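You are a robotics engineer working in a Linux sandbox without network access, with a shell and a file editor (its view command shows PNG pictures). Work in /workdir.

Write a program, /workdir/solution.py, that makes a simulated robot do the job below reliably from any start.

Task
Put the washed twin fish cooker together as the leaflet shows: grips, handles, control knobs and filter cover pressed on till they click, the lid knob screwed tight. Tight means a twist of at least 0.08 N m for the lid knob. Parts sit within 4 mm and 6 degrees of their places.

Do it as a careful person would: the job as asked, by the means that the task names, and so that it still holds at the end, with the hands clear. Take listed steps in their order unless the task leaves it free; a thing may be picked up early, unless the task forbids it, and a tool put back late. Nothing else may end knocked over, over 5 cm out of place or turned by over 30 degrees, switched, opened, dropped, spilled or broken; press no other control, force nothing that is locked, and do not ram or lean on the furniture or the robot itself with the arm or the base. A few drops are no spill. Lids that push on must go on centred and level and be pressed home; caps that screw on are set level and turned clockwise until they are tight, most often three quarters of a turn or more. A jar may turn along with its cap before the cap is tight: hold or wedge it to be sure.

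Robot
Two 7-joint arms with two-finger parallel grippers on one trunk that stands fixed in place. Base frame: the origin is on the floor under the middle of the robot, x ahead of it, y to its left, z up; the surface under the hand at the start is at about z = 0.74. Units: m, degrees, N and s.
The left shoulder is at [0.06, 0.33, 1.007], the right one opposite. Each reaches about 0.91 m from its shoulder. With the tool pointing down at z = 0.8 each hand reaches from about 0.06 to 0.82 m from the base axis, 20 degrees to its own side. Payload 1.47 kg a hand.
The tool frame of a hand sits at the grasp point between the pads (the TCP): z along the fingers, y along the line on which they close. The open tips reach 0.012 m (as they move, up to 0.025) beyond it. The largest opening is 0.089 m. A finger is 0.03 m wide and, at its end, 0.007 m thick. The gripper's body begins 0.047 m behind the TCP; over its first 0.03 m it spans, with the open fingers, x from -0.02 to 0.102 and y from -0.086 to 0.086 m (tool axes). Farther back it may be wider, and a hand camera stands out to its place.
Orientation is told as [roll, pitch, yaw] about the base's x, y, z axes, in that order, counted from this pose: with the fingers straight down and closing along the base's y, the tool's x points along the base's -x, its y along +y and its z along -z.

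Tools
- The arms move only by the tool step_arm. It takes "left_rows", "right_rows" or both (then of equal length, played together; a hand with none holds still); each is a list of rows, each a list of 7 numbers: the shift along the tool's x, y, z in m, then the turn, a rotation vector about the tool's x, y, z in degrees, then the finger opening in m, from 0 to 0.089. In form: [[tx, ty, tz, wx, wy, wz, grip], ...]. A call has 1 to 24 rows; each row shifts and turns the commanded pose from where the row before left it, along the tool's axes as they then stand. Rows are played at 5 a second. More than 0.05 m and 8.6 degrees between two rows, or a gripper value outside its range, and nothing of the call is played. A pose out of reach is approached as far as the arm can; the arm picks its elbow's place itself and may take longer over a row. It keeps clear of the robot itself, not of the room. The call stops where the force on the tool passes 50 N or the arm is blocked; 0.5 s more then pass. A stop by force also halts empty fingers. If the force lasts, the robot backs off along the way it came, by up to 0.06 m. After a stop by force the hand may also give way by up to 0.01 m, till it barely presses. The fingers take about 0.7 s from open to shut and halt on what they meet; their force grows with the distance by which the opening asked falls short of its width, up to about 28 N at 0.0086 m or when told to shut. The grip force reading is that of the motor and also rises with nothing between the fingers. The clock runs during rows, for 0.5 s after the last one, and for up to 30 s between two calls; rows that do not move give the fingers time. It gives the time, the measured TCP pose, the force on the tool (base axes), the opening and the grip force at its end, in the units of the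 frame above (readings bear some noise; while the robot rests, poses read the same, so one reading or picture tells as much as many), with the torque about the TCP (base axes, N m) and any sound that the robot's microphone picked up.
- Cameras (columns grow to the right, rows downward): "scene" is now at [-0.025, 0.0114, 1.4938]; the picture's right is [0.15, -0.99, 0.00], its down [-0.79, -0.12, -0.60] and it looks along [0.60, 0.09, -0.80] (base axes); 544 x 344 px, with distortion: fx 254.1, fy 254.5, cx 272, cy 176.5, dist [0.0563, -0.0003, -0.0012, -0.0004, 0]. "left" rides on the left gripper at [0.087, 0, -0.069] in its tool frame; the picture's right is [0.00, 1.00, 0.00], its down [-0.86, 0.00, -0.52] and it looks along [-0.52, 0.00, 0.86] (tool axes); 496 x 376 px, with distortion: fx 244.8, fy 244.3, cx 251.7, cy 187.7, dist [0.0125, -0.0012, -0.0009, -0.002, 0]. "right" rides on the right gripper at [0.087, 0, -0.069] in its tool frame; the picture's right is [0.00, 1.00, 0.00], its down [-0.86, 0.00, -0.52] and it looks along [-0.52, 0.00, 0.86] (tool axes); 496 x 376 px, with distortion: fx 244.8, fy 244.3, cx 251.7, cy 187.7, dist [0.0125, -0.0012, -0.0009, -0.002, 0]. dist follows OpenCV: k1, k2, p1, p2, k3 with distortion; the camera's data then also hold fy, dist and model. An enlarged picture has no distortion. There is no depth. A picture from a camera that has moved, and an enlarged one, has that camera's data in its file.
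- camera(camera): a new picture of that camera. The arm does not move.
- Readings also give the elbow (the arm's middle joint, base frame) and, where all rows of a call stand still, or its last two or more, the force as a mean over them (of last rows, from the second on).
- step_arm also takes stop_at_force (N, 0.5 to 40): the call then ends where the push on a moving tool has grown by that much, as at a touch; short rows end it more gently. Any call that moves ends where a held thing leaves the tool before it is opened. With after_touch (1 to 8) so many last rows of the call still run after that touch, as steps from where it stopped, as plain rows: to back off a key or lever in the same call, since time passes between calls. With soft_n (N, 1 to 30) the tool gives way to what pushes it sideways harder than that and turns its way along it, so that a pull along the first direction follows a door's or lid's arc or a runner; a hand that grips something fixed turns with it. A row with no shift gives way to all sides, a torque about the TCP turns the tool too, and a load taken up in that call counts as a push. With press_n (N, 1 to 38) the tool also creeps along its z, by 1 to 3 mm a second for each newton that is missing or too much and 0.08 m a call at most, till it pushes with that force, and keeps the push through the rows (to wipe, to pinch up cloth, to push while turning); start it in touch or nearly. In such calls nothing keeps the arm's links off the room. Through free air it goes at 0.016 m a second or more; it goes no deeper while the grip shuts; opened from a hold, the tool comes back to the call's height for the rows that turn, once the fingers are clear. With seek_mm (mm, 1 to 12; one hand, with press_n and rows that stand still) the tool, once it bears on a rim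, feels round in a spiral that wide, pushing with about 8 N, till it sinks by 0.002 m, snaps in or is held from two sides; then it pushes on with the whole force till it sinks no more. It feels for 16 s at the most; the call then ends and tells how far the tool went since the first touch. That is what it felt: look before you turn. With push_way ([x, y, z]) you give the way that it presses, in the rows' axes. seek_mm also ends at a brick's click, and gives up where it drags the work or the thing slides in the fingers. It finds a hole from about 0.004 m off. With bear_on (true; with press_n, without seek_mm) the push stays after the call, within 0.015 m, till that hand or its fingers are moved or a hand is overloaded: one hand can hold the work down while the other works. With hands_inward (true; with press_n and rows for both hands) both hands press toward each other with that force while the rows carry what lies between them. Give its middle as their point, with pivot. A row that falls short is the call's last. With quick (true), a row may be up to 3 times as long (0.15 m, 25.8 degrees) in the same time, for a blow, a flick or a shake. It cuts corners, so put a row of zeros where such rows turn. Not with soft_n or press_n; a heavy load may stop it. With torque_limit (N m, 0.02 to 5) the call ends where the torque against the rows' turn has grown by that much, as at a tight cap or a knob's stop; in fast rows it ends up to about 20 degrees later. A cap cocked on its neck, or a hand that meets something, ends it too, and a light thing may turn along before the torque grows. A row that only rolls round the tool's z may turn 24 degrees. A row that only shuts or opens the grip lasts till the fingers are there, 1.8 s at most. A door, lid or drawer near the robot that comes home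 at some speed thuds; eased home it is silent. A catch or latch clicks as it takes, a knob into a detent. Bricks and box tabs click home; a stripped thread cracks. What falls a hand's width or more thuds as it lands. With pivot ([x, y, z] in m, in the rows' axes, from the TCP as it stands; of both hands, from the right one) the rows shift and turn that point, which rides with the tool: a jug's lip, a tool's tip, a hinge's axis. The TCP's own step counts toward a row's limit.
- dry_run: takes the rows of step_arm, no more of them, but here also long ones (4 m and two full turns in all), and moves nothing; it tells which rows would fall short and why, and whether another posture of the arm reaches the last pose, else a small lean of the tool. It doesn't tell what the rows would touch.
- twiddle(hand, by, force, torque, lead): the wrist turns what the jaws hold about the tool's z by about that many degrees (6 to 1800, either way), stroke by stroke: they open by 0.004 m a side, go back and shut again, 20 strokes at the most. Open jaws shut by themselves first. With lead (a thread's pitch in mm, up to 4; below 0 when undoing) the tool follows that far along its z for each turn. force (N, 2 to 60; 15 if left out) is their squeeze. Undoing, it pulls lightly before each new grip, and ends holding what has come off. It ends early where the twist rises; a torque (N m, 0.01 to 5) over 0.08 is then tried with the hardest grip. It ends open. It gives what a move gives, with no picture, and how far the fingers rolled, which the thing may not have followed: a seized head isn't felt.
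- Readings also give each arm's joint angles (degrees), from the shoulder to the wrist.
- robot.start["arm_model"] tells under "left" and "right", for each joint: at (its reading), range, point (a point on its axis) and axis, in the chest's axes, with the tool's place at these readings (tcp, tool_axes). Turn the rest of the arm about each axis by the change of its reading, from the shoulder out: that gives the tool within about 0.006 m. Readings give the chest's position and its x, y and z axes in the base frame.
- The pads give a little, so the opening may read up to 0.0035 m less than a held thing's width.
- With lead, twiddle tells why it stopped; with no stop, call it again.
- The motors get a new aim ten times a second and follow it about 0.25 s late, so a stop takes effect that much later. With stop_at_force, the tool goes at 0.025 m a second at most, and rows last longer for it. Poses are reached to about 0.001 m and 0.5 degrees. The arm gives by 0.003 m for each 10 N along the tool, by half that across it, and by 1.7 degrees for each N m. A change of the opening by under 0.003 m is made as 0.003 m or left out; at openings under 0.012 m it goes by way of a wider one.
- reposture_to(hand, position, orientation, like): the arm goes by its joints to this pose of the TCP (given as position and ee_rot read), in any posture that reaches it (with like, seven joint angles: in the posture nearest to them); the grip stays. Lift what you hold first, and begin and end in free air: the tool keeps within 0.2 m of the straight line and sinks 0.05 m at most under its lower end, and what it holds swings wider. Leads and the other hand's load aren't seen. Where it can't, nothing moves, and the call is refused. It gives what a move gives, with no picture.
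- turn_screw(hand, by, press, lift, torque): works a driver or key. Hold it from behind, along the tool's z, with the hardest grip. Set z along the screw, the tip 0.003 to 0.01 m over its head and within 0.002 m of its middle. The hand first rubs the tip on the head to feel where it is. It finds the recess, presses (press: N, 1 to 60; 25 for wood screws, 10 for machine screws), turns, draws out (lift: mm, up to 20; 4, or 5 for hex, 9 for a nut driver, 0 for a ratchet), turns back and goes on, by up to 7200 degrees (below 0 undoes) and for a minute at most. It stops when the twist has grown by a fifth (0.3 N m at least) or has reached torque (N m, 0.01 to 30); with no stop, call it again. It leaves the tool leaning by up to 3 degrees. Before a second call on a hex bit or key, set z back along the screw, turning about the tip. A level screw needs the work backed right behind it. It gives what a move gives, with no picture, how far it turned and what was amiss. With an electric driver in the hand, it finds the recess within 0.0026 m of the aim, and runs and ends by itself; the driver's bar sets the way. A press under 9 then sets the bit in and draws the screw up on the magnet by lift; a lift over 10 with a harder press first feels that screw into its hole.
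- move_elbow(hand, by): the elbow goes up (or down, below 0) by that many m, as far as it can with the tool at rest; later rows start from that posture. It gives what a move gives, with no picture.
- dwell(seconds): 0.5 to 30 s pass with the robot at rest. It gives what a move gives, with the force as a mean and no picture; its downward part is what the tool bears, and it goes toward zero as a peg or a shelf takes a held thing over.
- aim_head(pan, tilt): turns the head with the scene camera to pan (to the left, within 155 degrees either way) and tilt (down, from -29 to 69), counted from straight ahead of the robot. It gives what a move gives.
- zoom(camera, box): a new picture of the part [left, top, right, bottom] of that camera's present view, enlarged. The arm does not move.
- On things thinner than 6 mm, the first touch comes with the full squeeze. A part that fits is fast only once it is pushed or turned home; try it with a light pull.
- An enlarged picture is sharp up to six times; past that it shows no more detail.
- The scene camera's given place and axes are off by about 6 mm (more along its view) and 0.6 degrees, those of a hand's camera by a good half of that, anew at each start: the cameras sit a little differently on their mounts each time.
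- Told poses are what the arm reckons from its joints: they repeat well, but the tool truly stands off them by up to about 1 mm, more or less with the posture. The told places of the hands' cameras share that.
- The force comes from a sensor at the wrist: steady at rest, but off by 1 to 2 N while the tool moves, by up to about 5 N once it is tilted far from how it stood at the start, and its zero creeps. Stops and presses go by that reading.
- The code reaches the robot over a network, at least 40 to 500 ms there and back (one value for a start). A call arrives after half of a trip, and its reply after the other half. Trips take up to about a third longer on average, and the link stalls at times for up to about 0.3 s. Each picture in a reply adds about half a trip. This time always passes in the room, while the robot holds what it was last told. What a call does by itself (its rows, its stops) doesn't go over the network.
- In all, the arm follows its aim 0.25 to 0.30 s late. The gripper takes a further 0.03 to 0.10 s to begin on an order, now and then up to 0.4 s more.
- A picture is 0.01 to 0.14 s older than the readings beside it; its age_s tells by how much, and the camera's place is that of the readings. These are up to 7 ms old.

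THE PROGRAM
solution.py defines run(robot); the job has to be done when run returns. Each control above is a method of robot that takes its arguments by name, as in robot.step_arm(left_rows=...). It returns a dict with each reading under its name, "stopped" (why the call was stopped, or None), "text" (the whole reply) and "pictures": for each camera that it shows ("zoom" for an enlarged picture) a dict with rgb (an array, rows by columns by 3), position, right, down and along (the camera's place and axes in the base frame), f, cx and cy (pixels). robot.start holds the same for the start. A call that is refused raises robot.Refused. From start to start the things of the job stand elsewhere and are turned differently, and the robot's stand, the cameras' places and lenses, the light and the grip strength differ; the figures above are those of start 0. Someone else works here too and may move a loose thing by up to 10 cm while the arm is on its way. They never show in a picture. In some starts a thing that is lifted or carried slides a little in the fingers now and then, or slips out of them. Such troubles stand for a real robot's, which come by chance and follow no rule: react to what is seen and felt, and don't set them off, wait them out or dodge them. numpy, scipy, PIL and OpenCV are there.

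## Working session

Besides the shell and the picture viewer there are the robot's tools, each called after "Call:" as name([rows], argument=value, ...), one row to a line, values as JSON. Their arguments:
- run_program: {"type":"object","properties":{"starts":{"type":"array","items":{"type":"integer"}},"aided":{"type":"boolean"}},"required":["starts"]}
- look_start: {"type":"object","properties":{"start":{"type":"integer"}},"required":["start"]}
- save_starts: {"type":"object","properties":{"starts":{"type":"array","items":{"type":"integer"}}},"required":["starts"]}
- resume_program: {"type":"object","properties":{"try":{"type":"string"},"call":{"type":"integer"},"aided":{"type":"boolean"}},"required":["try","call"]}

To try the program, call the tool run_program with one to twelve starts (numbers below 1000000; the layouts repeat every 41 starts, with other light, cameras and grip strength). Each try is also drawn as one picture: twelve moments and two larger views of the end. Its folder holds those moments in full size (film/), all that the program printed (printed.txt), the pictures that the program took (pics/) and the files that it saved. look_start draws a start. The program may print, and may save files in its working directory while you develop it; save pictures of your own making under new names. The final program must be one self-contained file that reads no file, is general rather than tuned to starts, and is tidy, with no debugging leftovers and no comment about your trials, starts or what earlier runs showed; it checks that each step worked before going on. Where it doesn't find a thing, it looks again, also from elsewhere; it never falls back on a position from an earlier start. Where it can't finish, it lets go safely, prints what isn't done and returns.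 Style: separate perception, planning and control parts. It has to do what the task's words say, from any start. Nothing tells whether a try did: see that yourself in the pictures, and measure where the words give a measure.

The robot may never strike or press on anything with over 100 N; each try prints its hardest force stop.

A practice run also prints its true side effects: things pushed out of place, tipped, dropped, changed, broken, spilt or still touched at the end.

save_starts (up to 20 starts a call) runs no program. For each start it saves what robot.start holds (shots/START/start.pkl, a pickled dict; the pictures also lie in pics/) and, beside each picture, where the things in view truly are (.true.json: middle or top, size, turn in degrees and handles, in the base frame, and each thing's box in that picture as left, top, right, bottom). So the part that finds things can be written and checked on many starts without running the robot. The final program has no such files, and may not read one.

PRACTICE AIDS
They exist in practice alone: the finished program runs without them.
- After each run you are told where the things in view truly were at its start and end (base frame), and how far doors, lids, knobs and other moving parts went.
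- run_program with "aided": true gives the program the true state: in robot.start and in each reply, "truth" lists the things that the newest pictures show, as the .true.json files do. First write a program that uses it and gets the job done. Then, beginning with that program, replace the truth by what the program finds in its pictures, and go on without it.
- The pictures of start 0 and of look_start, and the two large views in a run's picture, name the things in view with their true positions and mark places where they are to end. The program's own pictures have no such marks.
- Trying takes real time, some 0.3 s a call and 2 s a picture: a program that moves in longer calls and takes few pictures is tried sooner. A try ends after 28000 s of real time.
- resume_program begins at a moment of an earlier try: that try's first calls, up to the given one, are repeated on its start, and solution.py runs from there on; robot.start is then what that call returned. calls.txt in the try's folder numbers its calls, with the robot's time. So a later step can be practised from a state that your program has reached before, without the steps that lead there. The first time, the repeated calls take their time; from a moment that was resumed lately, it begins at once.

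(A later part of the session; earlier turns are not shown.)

```bash
cd /workdir; cat src/i_job.py
```

```text
# ======================================================================================
# The job
# ======================================================================================


class Crew:
    """The two hands, what is known of the room, and moves along planned routes."""

    def __init__(self, robot):
        self.link, self.scene = Link(robot), Scene()
        self.left = Hand(self.link, "left", (0, 15, -15), (0.41, 0.29, 0.15), 20)
        self.right = Hand(self.link, "right", (30, 44, 17), (0.44, 0.09, 0.55), 90)
        self.planner = Planner(self.scene, [self.left, self.right])

    def route(self, hand, goal):
        router = self.planner.router(hand)
        ways = ([router.skimming] if hand.load and not hand.load.kind.stand else []) + [router.route, router.detour]
        legs = next(filter(None, (way(hand.joints, hand.pose, goal) for way in ways)), None)
        if not legs:
            raise Setback(f"the {hand.side} hand has no safe route")
        return legs

    def go(self, hand, goal):
        hand.travel(self.route(hand, goal))

    def try_to_reach(self, hand, goal, room):
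        """Goes to a pose if there is that much room around it and a plain route to it. Tells whether it did."""
        router = self.planner.router(hand)
        legs = router.clearance(goal, room + 0.01)[0] > room and router.route(hand.joints, hand.pose, goal)
        if legs:
            hand.travel(legs)
        return bool(legs)

    def carry(self, hand, goal):
        """Takes a load to the goal, and feels its way down."""
        *before, descent = self.route(hand, goal)
        hand.travel(before)
        if hand.follow(descent.tools, GENTLE, stop_at_force=6):
            raise Setback(f"the {hand.load.kind.name} met something on its way down")

    def park(self, hand):
        """Takes a hand home. One that is hemmed in feels its way up first."""
        if alike(hand.pose, hand.home, 0.01, 5):
            return
        try:
            self.go(hand, hand.home)
        except Setback:
            hand.move(raised(hand.pose, 0.1), GENTLE, stop_at_force=4)
            self.go(hand, hand.home)

    def make_way_for(self, hand):
        self.park(self.planner.other(hand))


class Lookout:
    """Takes the cameras to where they can see, and keeps the scene up to date.

    The guard can't be seen under the lid. If both baskets slide there, it counts as jolted along with them.
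    """

    EYES = {"right": [(0.70, -0.04), (0.68, -0.30), (0.42, -0.26)],
            "left": [(0.42, 0.04), (0.62, 0.25), (0.38, 0.50), (0.60, 0.64), (0.44, 0.78)]}
    EYE_HEIGHT, JOLT = 1.19, 2.8 * MM
    AREA = (0.1, -0.65), (1.0, 1.05)

    def __init__(self, crew):
        self.crew, self.scene = crew, crew.scene
        self.hunts, self.lost, self.jolted = collections.Counter(), set(), False

    def head_view(self, picture=None):
        picture = picture or self.crew.link.picture("scene")
        return View(picture, Camera(picture, np.eye(4)), np.eye(4))

    def find_table(self):
        views = [self.head_view(self.crew.link.readings["pictures"]["scene"])]
        for pan in (0, -20, 20, 0):
            if self.scene.find_table(views):
                return
            self.crew.link.call("aim_head", pan=pan, tilt=50)
            views.append(self.head_view())
        raise Setback("the table can't be made out")

    def put_eye(self, hand, eye):
        """Takes the hand's camera to a point or near it, looking down. Tells whether it can get there.

        Where the point is too near the shoulder, the camera looks back from farther out.
        """
        aside, out = np.array([0, -np.sign(eye[1]), 0]), -hand.inward(eye)
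        for shift, rise, lean in ((0, 0, 28), (0.05 * aside, 0, 28), (0, 0.06, 28), (0.1 * aside, 0, 28),
                                  (0.04 * aside, 0.12, 28), (0.16 * aside, 0, 28), (0.09 * out, 0.06, 10),
                                  (0.16 * out, 0.06, 0)):
            point = eye + shift + min(rise, max(self.EYE_HEIGHT - eye[2], 0)) * UP
            tool = hand.arm.facing_out(point, lean)
            if self.crew.try_to_reach(hand, shifted(tool, point - apply(tool, hand.camera.pose[:3, 3])), 0.03):
                return True
        return False

    def view_from(self, hand, eye, points):
        """A whole view down from a point and one that is enlarged to the points, if the camera can get there."""
        return [hand.look(), hand.look(points)] if self.put_eye(hand, eye) else []

    def sweep(self, shift=(0, 0, 0)):
        """Views of the whole table."""
        views = []
        for hand in (self.crew.right, self.crew.left):
            self.crew.make_way_for(hand)
            for eye in np.array([(*place, self.EYE_HEIGHT) for place in self.EYES[hand.side]]) + shift:
                views += self.view_from(hand, eye, [(eye[0] + x, eye[1], TABLE_TOP) for x in (-0.19, 0.19)])
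        return views

    def survey(self):
        """Finds everything on the table and calibrates the hands' cameras on it."""
        scene, views = self.scene, []
        self.find_table()
        for shift, least in (((0, 0, 0), 0.41), ((-0.05, 0.06, -0.06), 0.35), ((0.04, 0.1, -0.04), Scene.SHOWS)):
            views += self.sweep(shift)
            for hand in self.crew.planner.hands:
                calibrate_on_fingers(hand.camera, [view for view in views if view.camera is hand.camera and view.whole])
            for view in views:
                view.place()
            scene.survey_table([view for view in views if view.whole])
            scene.find(PARTS, views, *self.AREA, 3 * MM, least)
            if all(len(scene.all(kind)) == kind.count for kind in PARTS):
                break
        if not scene.all(HOUSING):
            raise Setback("the housing can't be found")
        overview = [view for view in views if view.whole] + [self.head_view()]
        scene.find([WIDE_MAT, NARROW_MAT], overview, (0, -0.8), (1.1, 1.2), 5 * MM, 0.1)
        scene.find([LEAFLET], overview, (0.55, -0.8), (1.3, 1.2), 5 * MM, 0.1)
        scene.fixtures = [thing for thing in scene.fixtures if thing.kind is not UNSEEN]
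        self.calibrate(views)
        for stand in scene.all(STAND):
            stand.attach(None)

    def calibrate(self, views):
        """Adds views round the housing, fits the cameras along with the parts, and seeks doubtful parts anew."""
        scene, hand, housing = self.scene, self.crew.left, self.scene.all(HOUSING)[0]
        for spin in (-120, -40, 40, 120):
            self.crew.go(hand, hand.arm.facing_out(housing.pose[:3, 3] + 0.26 * UP, 8, spin))
            views.append(hand.look())
        scene.calibrate(views)
        scene.survey_table([view for view in views if view.whole])
        for part in scene.parts:
            if scene.measure(part, best_views(part, views, 4)) < Scene.SURE:
                scene.refind(part, views, np.inf)

    def check_on(self, hand, thing):
        """Looks for a thing from where the hand is, and hunts for it if it doesn't show well there.

        Some things show poorly from there, so less is asked after each hunt.
        """
        hunts, views = self.hunts[thing], [hand.look(), hand.look(thing.corners)]
        askew = hunts and tilt_of(thing.pose) > 5
        score = self.scene.confirm(thing, views) if askew else self.scene.refind(thing, views, 0.12)
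        if score < (Scene.LIKELY / hunts if hunts else Scene.SURE):
            self.hunt(thing)
        elif hunts and not askew:
            self.scene.tell_twins(thing, views)

    def nearest_hand(self, thing):
        """The hand that is best placed to look at a thing, with the other one out of its way."""
        hand = min(self.crew.planner.hands,
                   key=lambda hand: np.linalg.norm(thing.middle - hand.arm.shoulder) + 0.2 * (hand is self.crew.right))
        self.crew.make_way_for(hand)
        return hand

    def look_round(self, thing, radius):
        """Looks for a thing within a radius from three sides. Returns how well it matches, or None without a view."""
        hand, middle, views = self.nearest_hand(thing), thing.middle, []
        points = np.vstack([thing.corners + (*shift, 0) for shift in circle(radius / 2, count=4)])
        over = middle + (0.2 + 0.6 * radius + np.ptp(thing.boxes) / 3) * UP + 0.03 * hand.inward(middle)
        for shift in circle(0.07, count=3):
            views += self.view_from(hand, over + (*shift, 0), points)
        return self.scene.refind(thing, views, radius, thing.kind is not HOUSING) if views else None

    def inspect(self, thing):
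        """Looks at the sides of a fallen thing, for the mark that tells which way up it lies."""
        hand, views = self.nearest_hand(thing), []
        hand.grip(WIDEST)
        for spin in (-135, -45, 45, 135):
            for back, lean in ((0.08, 0), (0.08, 20), (0.16, 10)):
                tool = hand.arm.facing_out(thing.middle, lean, spin) @ pose((0, 0, -back))
                if self.crew.try_to_reach(hand, tool, 0.02):
                    views.append(hand.look(thing.corners))
                    break
        self.scene.tell_twins(thing, views)

    def hunt(self, thing):
        """Finds a thing that may have fallen or been moved: near where it was, else anywhere on the table."""
        self.hunts[thing] += 1
        self.lost.add(thing)
        score = self.look_round(thing, 0.16) or 0.0
        if score < Scene.SURE:
            score = self.scene.refind(thing, self.sweep(), np.inf, thing.kind is not HOUSING)
        close_score = self.look_round(thing, 0.03)
        if (score if close_score is None else close_score) < Scene.LIKELY:
            raise Setback(f"the {thing.kind.name} can't be found")
        self.lost.discard(thing)
        if thing.kind.mark:
            self.inspect(thing)

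    def oversee(self, hand, thing):
        """Measures the cooker from above, with what lies loose in it and the given part. Returns the views.

        A handle is measured as one with its basket.
        """
        cooker, views = thing.stack[0], []
        parts = [part for part in self.scene.parts if part.borne_by([cooker])]
        points = np.vstack([part.corners for part in parts])
        over = np.r_[(points.min(0) + points.max(0))[:2] / 2, TABLE_TOP + 0.42]
        inward = hand.inward(over)
        for back, aside in ((0.04, 0.06), (0.15, -0.06)):
            if self.put_eye(hand, over + back * inward + aside * np.cross(UP, inward)):
                views.append(hand.look(points))
                if thing is not cooker and thing.kind not in BULKY:
                    views.append(hand.look(thing.corners))
        if not self.scene.gauge(cooker, views):
            self.hunt(cooker)
            views = self.view_from(hand, np.r_[cooker.middle[:2], over[2]] + 0.08 * inward, thing.corners)
        covered = any(part.kind in LIDS for part in parts)
        baskets = {part: part.offset for part in parts if part.kind is BASKET}
        for part in sorted(parts, key=lambda part: len(part.stack)):
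            wanted = part in thing.stack[1:] or part.kind in FLOATING
            if wanted and part.kind is not HANDLE and not (covered and part.kind is GUARD):
                if self.scene.gauge(part, views) and covered and part.kind is BASKET:
                    self.scene.scan(part, views)
        if covered:
            slide = np.mean([(basket.offset - before)[:2, 3] for basket, before in baskets.items()], 0)
            self.jolted |= np.linalg.norm(slide) > self.JOLT
        return views

    def peer_at(self, guard):
        """Measures the guard under the baskets, from over the gaps before and behind them."""
        hand, views = self.crew.left, []
        for y in (-0.06, 0.06):
            if self.put_eye(hand, apply(guard.base.pose, (0, y, 0.36))):
                views.append(hand.look(guard.corners))
        if self.scene.gauge(guard, views):
            self.scene.scan(guard, views)


class Fitter:
    """Takes the parts to their seats and fastens them."""

    SAG, KNOB_PERCH, THREAD_TURNS, THREAD_PITCH = 2, 1.6 * MM, 2.75, 1.0
    STRADDLE, SQUEEZED = 40 * MM, 47 * MM
    PROBES = np.vstack([np.zeros((2, 2)), circle(1.4, count=6)[[0, 3, 1, 4, 2, 5]]]) * MM

    def __init__(self, crew, lookout):
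        self.crew, self.lookout, self.scene, self.planner = crew, lookout, crew.scene, crew.planner
        self.mounted, self.clicked_on, self.fallback = [], [], None
        self.doubted, self.unseated = set(), set()

    def mount(self, step):
        """Does one step of the leaflet, with whichever of the like parts is nearest and gives least trouble."""
        base = [thing for thing in self.scene.all(HOUSING) + self.mounted if thing.kind is step.base][step.which]
        troubles = {thing: 0 for thing in self.scene.all(step.part) if thing not in self.mounted}
        if not troubles:
            raise Setback(f"the {step.part.name} can't be found")
        if step.part in LIDS:
            self.touch_up(self.right_guard)
        moves, shoulder = 0, self.crew.left.arm.shoulder
        while not any(thing in self.mounted for thing in troubles):
            thing = min(troubles, key=lambda thing: np.linalg.norm(thing.middle - shoulder) + troubles[thing] // 2)
            if moves > 9:
                raise Setback(f"the {thing.kind.name} doesn't get to its seat")
            try:
                moves += self.advance(thing, step, base, moves < 2)
            except Setback as trouble:
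                troubles[thing] += 1
                self.recover()
                if sum(troubles.values()) > 7:
                    raise
                print(f"Trying the {thing.kind.name} again: {trouble}.")
                self.look_again(thing, base)
        self.touch_up(self.true_up)

    def touch_up(self, correction):
        """Makes a correction that the job can go on without."""
        try:
            correction()
        except Setback as trouble:
            print(f"A correction was left out: {trouble}.")
            self.recover()

    def lift_lid(self):
        """Takes the finished lid off the pot, as one part from now on, and lays it on the table."""
        hand, lid = self.crew.left, next(part for part in self.mounted if part.kind in LIDS)
        pot, seat = lid.base, lid.due
        self.scene.parts = [part for part in self.scene.parts if part.base is not lid]
        self.mounted, self.clicked_on = ([part for part in parts if not part.borne_by([lid])]
                                         for parts in (self.mounted, self.clicked_on))
        lid.kind, lid.seat = FINISHED_LID, None
        lid.attach(None)
        for _ in range(4):
            try:
                picks = self.planner.picks(hand, lid, grasps_of(lid.kind))
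                seatings = self.planner.seatings(lid, LID_BACK_ON, seat)
                plan = self.planner.standing(hand, lid, picks, LID_BACK_ON, seatings)
                if plan and self.take(plan, lid):
                    self.put_down(plan, lid)
< truncated lines 304-391 >
...r)
        hand.grip(plan.opening)
        self.lookout.check_on(hand, thing)
        if not (alike(thing.pose, planned, 5 * MM, 8) and alike(hand.pose, planned @ hover, 0.01, 5)):
            return False
        hand.move(thing.pose @ hover)
        self.close_on(plan, thing)
        self.fallback = Transfer(hand, plan.grasp, plan.opening, thing.pose)
        self.unseated.discard(thing)
        if plan.grasp.pinch.slant:
            thing.pose = thing.pose @ about_flange(plan.grasp, self.SAG)
            hand.gripped = thing.offset
        return True

    def close_on(self, plan, thing):
        hand, goal = plan.hand, thing.pose @ plan.grasp.hold
        hand.move(goal, GENTLE, stop_at_force=6)
        if alike(hand.pose, goal, 3 * MM, 3):
            hand.grip(0)
            if self.holds(plan):
                return hand.hold(thing)
            hand.grip(plan.opening)
        thing.failed.append(plan.grasp.hold)
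        raise Setback(f"the fingers missed the {thing.kind.name}")

    def check_load(self, plan, *views):
        """Checks that the hand still holds its load, and measures how it sits in the fingers."""
        if not self.holds(plan):
            raise Setback(f"the {plan.hand.load.kind.name} has slipped")
        self.scene.gauge_load(plan.hand, views)

    def release(self, plan, thing, base=None):
        hand = plan.hand
        hand.grip(min(plan.opening, plan.grasp.width + 8 * MM))
        hand.hold(None)
        thing.attach(base)
        hand.back_off(Planner.HOVER)

    def put_down(self, plan, thing):
        hand = plan.hand
        self.crew.carry(hand, raised(plan.place, 0.02) @ inverse(thing.offset))
        self.check_load(plan, hand.look(thing.corners))
        hand.move(raised(plan.place, 0.012) @ inverse(thing.offset), GENTLE, stop_at_force=5)
        if not hand.move(raised(hand.pose, -0.025), CREEP, stop_at_force=4):
            raise Setback(f"nothing bears the {thing.kind.name}")
        self.release(plan, thing)
        thing.pose = pose((*thing.pose[:2, 3], plan.place[2, 3]), plan.place[:3, :3])
        self.scene.let_fall(thing)
        thing.failed.clear()

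    def pass_on(self, plan, thing, step, seat):
        """Passes the thing to the other hand. Returns that hand's transfer."""
        giver, taker, take = plan.hand, self.planner.other(plan.hand), plan.taken_by
        taking = Transfer(taker, take, take.width + 0.012, plan.place)
        self.crew.go(giver, plan.place @ inverse(thing.offset))
        self.check_load(plan, giver.look(thing.corners))
        taker.grip(taking.opening)
        for back in (0.1, Planner.HOVER):
            self.crew.go(taker, thing.pose @ take.hold @ pose((0, 0, -back)))
            view = taker.look(thing.corners)
            view.blockers.append((gripper_boxes(giver.width), giver.pose))
            fit({thing: doubt_at_pads(thing.pose, thing.pose @ take.hold, take.width, (2, 2, 0.2), (1, 1, 2))},
                [view], self.scene.parts, WIDE)
        taker.move(thing.pose @ take.hold @ pose((0, 0, -Planner.HOVER)))
        self.close_on(taking, thing)
        giver.grip(plan.grasp.width + 0.012)
        giver.hold(None)
        giver.back_off(0.1)
        self.crew.park(giver)
        picks = [(0, take, taking.opening)]
        onward = (self.planner.standing(taker, thing, picks, step, self.planner.seatings(thing, step, seat))
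                  or self.planner.staging(taker, thing, picks, np.eye(4), grasps_of(thing.kind)))
        if not onward:
            raise Setback(f"there is no room to stand the {thing.kind.name}")
        self.fallback = onward
        return onward

    def install(self, plan, thing, step, base):
        self.crew.link.clicked = False
        self.bring(plan, thing, step, base)
        (self.sink if plan.grasp.pinch.slant else self.land)(plan, thing, step, base)
        if thing.kind.pointer:
            self.point(plan.hand, thing, base.pose @ thing.seat)
        if step.joint == SCREWS:
            self.screw(plan, thing)
        for force in (24, 28):
            if step.joint == CLICKS and not self.crew.link.clicked:
                plan.hand.press(force)
        self.release(plan, thing, base)
        if step.joint == CLICKS and not self.crew.link.clicked:
            self.push_home(plan, thing, base)
        self.accept(thing, step)

    def aim(self, plan, thing, base, height):
        """Looks at the held thing and, unless that hides it, at its base.

        Returns the tool's pose that has the thing at a height over its seat, and whether the base is in doubt.
        """
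        views, overseen = [plan.hand.look(np.vstack([base.corners, thing.corners]))], base.pose
        if thing.kind.pointer:
            views.append(plan.hand.look(thing.corners))
        self.check_load(plan, *views)
        missed = thing.kind not in BULKY and base.kind is not BASKET and not self.scene.gauge(base, views, False)
        seat, base.pose = base.pose @ thing.seat, overseen
        return raised(seat, height) @ inverse(thing.offset), missed

    def glance(self, plan, thing, base):
        """Measures the base anew, from where the held thing is out of the way."""
        hand, views = plan.hand, []
        start = hand.pose
        for aside in (-0.028, 0.028):
            with contextlib.suppress(Setback):
                self.crew.go(hand, raised(start, 0.06) @ pose((0, aside, 0)))
                views.append(hand.look(base.corners))
                views[-1].blockers.append((thing.boxes, thing.pose))
        self.scene.gauge(base, views)
        self.crew.carry(hand, start)

    def bring(self, plan, thing, step, base):
        """Carries the thing to just over its seat."""
        hand, height = plan.hand, step.hover + step.drop * MM
        goal = raised(base.pose @ thing.seat, height) @ inverse(thing.offset)
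        for _ in range(3):
            *before, descent = self.crew.route(hand, goal)
            hand.travel(before)
            planned, (goal, missed) = goal, self.aim(plan, thing, base, height)
            if missed and thing not in self.doubted:
                self.doubted.add(thing)
                raise Setback(f"the {base.kind.name} isn't where it was")
            if alike(goal, planned, 0.01, 6):
                break
        path = goal @ inverse(planned) @ descent.tools
        hand.move(path[0])
        if hand.follow(path, GENTLE, stop_at_force=6):
            raise Setback(f"the {thing.kind.name} met something on its way in")

    def land(self, plan, thing, step, base):
        """Lines the thing up and lowers it into its seat. A floating base would follow a search, so it is probed."""
        hand, firm = plan.hand, base.kind not in FLOATING
        for number, probe in enumerate(self.PROBES[:4] if firm else self.PROBES):
            if number % 3 == 1 and thing.kind not in BULKY:
                self.glance(plan, thing, base)
            for _ in range(3):
                goal = shifted(self.aim(plan, thing, base, step.hover + step.drop * MM)[0], (*probe, 0))
                settled = alike(hand.pose, goal, 1.5 * MM, 1)
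                hand.move(goal, GENTLE, stop_at_force=6)
                if settled:
                    break
            if self.lower(hand, thing, step, base, 4, firm):
                return
        raise Setback(f"the {thing.kind.name} doesn't go in")

    def sink(self, plan, thing, step, base):
        """Rolls a slanted pinch upright, with the thing partly in its base, and lowers it the rest of the way."""
        hand, place = plan.hand, thing.pose
        holds = place @ rolled_holds(plan.grasp)
        hand.follow(holds, GENTLE)
        thing.pose = place
        if not any(self.lower(hand, thing, step, base, 7, True) for _ in range(3)):
            hand.follow(holds[::-1], GENTLE)
            thing.pose = place
            raise Setback(f"the {thing.kind.name} doesn't go in")

    def lower(self, hand, thing, step, base, force, search):
        """Lowers the thing till it bears. Unless it has passed the entry of its seat, lifts it again and says so."""
        def height():
            return thing.pose[2, 3] - (base.pose @ thing.seat)[2, 3]

        inside = (step.entry - max(2, 0.35 * (step.entry - step.drop))) * MM
        bears = hand.move(raised(hand.pose, -height() - 0.012), CREEP, stop_at_force=force)
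        if search and height() > inside:
            hand.press(8, 0, seek_mm=5)
        if bears and -6 * MM < height() < inside:
            return True
        hand.move(raised(hand.pose, step.hover + step.drop * MM - height()), GENTLE)
        return False

    def point(self, hand, knob, seat):
        """Turns a knob that has landed on its shaft till it points as its seat does."""
        for _ in range(3):
            knob.pose = flat(*knob.pose[:2, 3], seat[2, 3] + self.KNOB_PERCH, yaw_of(knob.pose))
            views = [hand.look(knob.corners)]
            fit({knob: doubt(1, 0.3, 0.1, 0.1)}, views, self.scene.parts, NARROW)
            turn_to_pointer(knob, views, self.scene.parts)
            error = yaw_of(inverse(knob.pose) @ seat)
            if not 1.5 < abs(error) < 20:
                break
            hand.move(about(knob.pose[:3, 3], turn(UP, error)) @ hand.pose, CREEP, stop_at_force=6)

    def true_up(self):
        """Shifts the parts that lie loose in the cooker to the middles of their seats, where they can be gripped."""
        for part in self.mounted:
            group = [part] + [thing for thing in self.clicked_on if thing.base is part]
            for slack in (1.8, 2.5, 2.8) if part.kind in FLOATING else ():
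                if all(alike(thing.pose, thing.due, slack * MM, slack) for thing in group):
                    break
                way = None if self.laden(part) else self.planner.regrip(group)
                if way:
                    self.shift(part, *way)
                    self.lookout.oversee(self.crew.left, way[0])

    def laden(self, part):
        """Whether a part that was set on later keeps this one from being shifted."""
        later = self.mounted[self.mounted.index(part) + 1:]
        return part.kind in (POT, GUARD) and any(thing.kind is BASKET for thing in later)

    def shift(self, part, thing, hold, opening):
        """Grips a thing that is the part or is fast on it, and slides it to where it is due."""
        hand = self.crew.left
        hand.grip(opening)
        self.crew.go(hand, thing.pose @ hold @ pose((0, 0, -Planner.HOVER)))
        if not hand.move(thing.pose @ hold, GENTLE, stop_at_force=5):
            hand.grip(0)
            before = hand.pose
            goal, lift = thing.due @ inverse(thing.pose) @ before, 0 if part.kind is POT else 2 * MM
            hand.follow([raised(before, lift), raised(goal, lift)], CREEP, stop_at_force=9)
            hand.move(goal, CREEP, stop_at_force=9)
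            part.pose = hand.pose @ inverse(before) @ part.pose
            hand.grip(opening)
        hand.back_off(Planner.HOVER)

    def right_guard(self):
        """Checks the guard under the baskets. To shift it, the fingers press their inner walls against its handle."""
        guard, baskets = self.scene.all(GUARD)[0], self.scene.all(BASKET)
        for _ in range(3):
            self.lookout.peer_at(guard)
            if alike(guard.pose, guard.due, 2.8 * MM, 2.8):
                break
            with self.scene.without(baskets):
                way = self.planner.regrip([guard])
            if not way:
                break
            before = guard.pose
            self.shift(guard, guard, way[1], self.STRADDLE)
            for basket in baskets:
                squeezed = inverse(before) @ basket.pose
                squeezed[0, 3] = np.sign(squeezed[0, 3]) * self.SQUEEZED
                basket.pose = guard.pose @ squeezed
            self.lookout.oversee(self.crew.left, guard.base)
            self.true_up()

    def push_home(self, plan, thing, base):
        """Presses a thing that sits on its seat with the fingertips, till it clicks."""
        hand, pinch = plan.hand, plan.grasp.pinch
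        top = apply(base.pose @ thing.seat, (np.array(pinch.centre) + pinch.height / 2 * UP) * MM)
        tool = pose(top, hand.pose[:3, :3]) @ pose((0, 0, -tip_reach(0)))
        hand.grip(0)
        hand.move(raised(tool, 0.015))
        hand.move(raised(tool, -0.003), CREEP, stop_at_force=4)
        for force in (28, 36):
            if not self.crew.link.clicked:
                hand.press(force)
        hand.move(raised(tool, Planner.HOVER))
        if not self.crew.link.clicked:
            thing.attach(None)
            raise Setback(f"the {thing.kind.name} doesn't click")

    def screw(self, plan, thing):
        """Turns the thing clockwise till it is tight. If that comes too soon, it has caught askew and is undone."""
        hand, total, tight = plan.hand, 0, False
        hand.press(4)
        for _ in range(4):
            if not tight:
                angle, tight = hand.twiddle(720, 0.13, self.THREAD_PITCH)
                total += angle
        if not (tight and total > self.THREAD_TURNS * 360):
            hand.twiddle(-min(total + 360, 1800), 0.5, -self.THREAD_PITCH)
            hand.grip(0)
            raise Setback(f"the {thing.kind.name} doesn't get tight on its seat")

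    def accept(self, thing, step):
        """Checks that the thing that has been let go sits in its seat, and counts it as mounted."""
        thing.offset = thing.seat = pose(np.array(step.seat) * MM)
        views = self.lookout.oversee(self.crew.left, thing)
        if step.joint == RESTS and not self.scene.sits(thing, views, step.drop * MM):
            thing.attach(None)
            self.unseated.add(thing)
            raise Setback(f"the {thing.kind.name} doesn't sit in its seat")
        self.mounted.append(thing)
        if step.joint == CLICKS:
            self.clicked_on.append(thing)


def assemble(lookout, fitter):
    """Follows the leaflet. If the guard has been jolted under the lid, the lid comes off and goes on again."""
    lookout.survey()
    for step in STEPS:
        fitter.mount(step)
    for _ in range(2):
        if lookout.jolted:
            print("The baskets have slid under the lid: lifting it to check the guard.")
            lookout.jolted = False
            fitter.lift_lid()
            fitter.mount(LID_BACK_ON)


def run(robot):
    crew = Crew(robot)
    lookout = Lookout(crew)
    fitter = Fitter(crew, lookout)
    try:
        assemble(lookout, fitter)
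        print("All parts are mounted.")
    except Exception as trouble:
        print(f"Stopped: {trouble}. Not mounted:", ", ".join(step.part.name for step in STEPS[len(fitter.mounted):]))
        with contextlib.suppress(Setback):
            fitter.recover()
    for part in fitter.mounted:
        if not alike(part.pose, part.due, 4 * MM, 6):
            print(f"The {part.kind.name} is off its place.")
    for hand in crew.planner.hands:
        with contextlib.suppress(Setback):
            crew.park(hand)
```

```bash
cd /workdir; sed -n 300,395p src/i_job.py; cat runs/046_start302/calls.txt | cut -c1-400; ls runs/046_start302 runs/046_start302/pics
```

```text
                seatings = self.planner.seatings(lid, LID_BACK_ON, seat)
                plan = self.planner.standing(hand, lid, picks, LID_BACK_ON, seatings)
                if plan and self.take(plan, lid):
                    self.put_down(plan, lid)
            except Setback:
                self.recover()
                self.look_again(lid, pot)
            if gap(lid.pose, seat)[0] > 0.2:
                break
        self.lookout.oversee(hand, pot)

    def advance(self, thing, step, base, choosy):
        """Makes one transfer, unless the thing isn't where the plan has it. Returns how much of a move that was."""
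        seat = base.pose @ pose(np.array(step.seat) * MM)
        leeway = 0 if thing in self.unseated else 12 * MM
        place = raised(thing.kind.turned_like(thing.pose, seat), -np.clip(thing.pose[2, 3] - seat[2, 3], 0, leeway))
        if step.joint == RESTS and alike(place, seat, 4 * MM, 5):
            thing.attach(base)
            self.accept(thing, step)
            return 1
        plan = self.planner.transfer(thing, step, seat, choosy)
        if thing in self.lookout.lost and (isinstance(plan, Nudge) or thing.kind in BULKY):
            raise Setback(f"the {thing.kind.name} can't be found")
        if isinstance(plan, Nudge):
            self.nudge(plan, thing)
            return 1
        thing.seat = inverse(base.pose) @ raised(plan.place, -step.drop * MM)
        if not self.take(plan, thing):
            return 0.3
        if plan.taken_by:
            plan = self.pass_on(plan, thing, step, seat)
        if plan.final:
            self.install(plan, thing, step, base)
        else:
            self.put_down(plan, thing)
        return 1

    def nudge(self, plan, thing):
        """Pushes a thing, no harder than it takes to slide it, and finds it anew."""
        hand = plan.hand
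        self.crew.make_way_for(hand)
        hand.grip(0)
        self.crew.go(hand, raised(plan.start, Planner.HOVER))
        if not hand.move(plan.start, GENTLE, stop_at_force=3):
            hand.move(plan.end, GENTLE, stop_at_force=9 if thing.kind in BULKY else 4)
            thing.pose = shifted(thing.pose, (hand.pose - plan.start)[:3, 3] * (0.8, 0.8, 0))
        hand.move(raised(hand.pose, Planner.HOVER))
        thing.failed.clear()
        self.lookout.hunt(thing)

    def recover(self):
        """Leaves both hands empty, with what they held back where it came from or else on what is below."""
        for hand in self.planner.hands:
            if hand.load and hand.clamps and hand is self.fallback.hand:
                with contextlib.suppress(Setback):
                    self.put_down(self.fallback, hand.load)
            if hand.load and hand.clamps:
                with contextlib.suppress(Setback):
                    hand.move(raised(hand.pose, TABLE_TOP - 0.02 - hand.load.bottom), GENTLE, stop_at_force=4)
            thing, opening = hand.load, hand.width + 0.008
            if thing and hand.clamps:
                opening = max(opening, self.fallback.opening)
            if thing or hand.clamps:
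                hand.hold(None)
                hand.grip(opening)
            if thing:
                self.scene.let_fall(thing)

    def look_again(self, thing, base):
        """Finds the cooker and a loose thing anew. A bulky one comes first, since it may lie on the cooker."""
        for sought in (thing, base) if thing.kind in BULKY else (base, thing):
            with contextlib.suppress(Setback):
                if sought is base:
                    self.crew.make_way_for(self.crew.left)
                    self.lookout.oversee(self.crew.left, base)
                elif thing.base is None:
                    self.lookout.hunt(thing)

    @staticmethod
    def holds(plan):
        """Whether the fingers are as far apart as the grasp is wide."""
        least = plan.grasp.pinch.width * MM
        return max(least - 4 * MM, least / 2) < plan.hand.width < plan.grasp.width + 3 * MM

    def take(self, plan, thing):
        """Grips the thing. False if it isn't where the plan has it."""
        hand, planned = plan.hand, thing.pose
        hover = plan.grasp.hold @ pose((0, 0, -Planner.HOVER))
        self.crew.make_way_for(hand)
        if hand.pose[2, 3] > 0.95:
            hand.grip(plan.opening)
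        self.crew.go(hand, planned @ hover)
        hand.grip(plan.opening)
        self.lookout.check_on(hand, thing)
        if not (alike(thing.pose, planned, 5 * MM, 8) and alike(hand.pose, planned @ hover, 0.01, 5)):
            return False
1 4.1 s reposture_to
2 7.6 s reposture_to
3 7.9 s camera
4 8.2 s zoom
5 11.3 s step_arm
6 13.2 s step_arm
7 14.4 s step_arm
8 14.6 s camera
9 14.9 s zoom
10 28.8 s step_arm
11 29.9 s step_arm
12 48.2 s step_arm
runs/046_start302:
calls.txt
film
film.png
pics
printed.txt
solution.py

runs/046_start302/pics:
000_left.json
000_left.png
000_right.json
000_right.png
000_scene.json
000_scene.png
004_right.json
004_right.png
005_zoom.json
005_zoom.png
010_right.json
010_right.png
011_zoom.json
011_zoom.png
```

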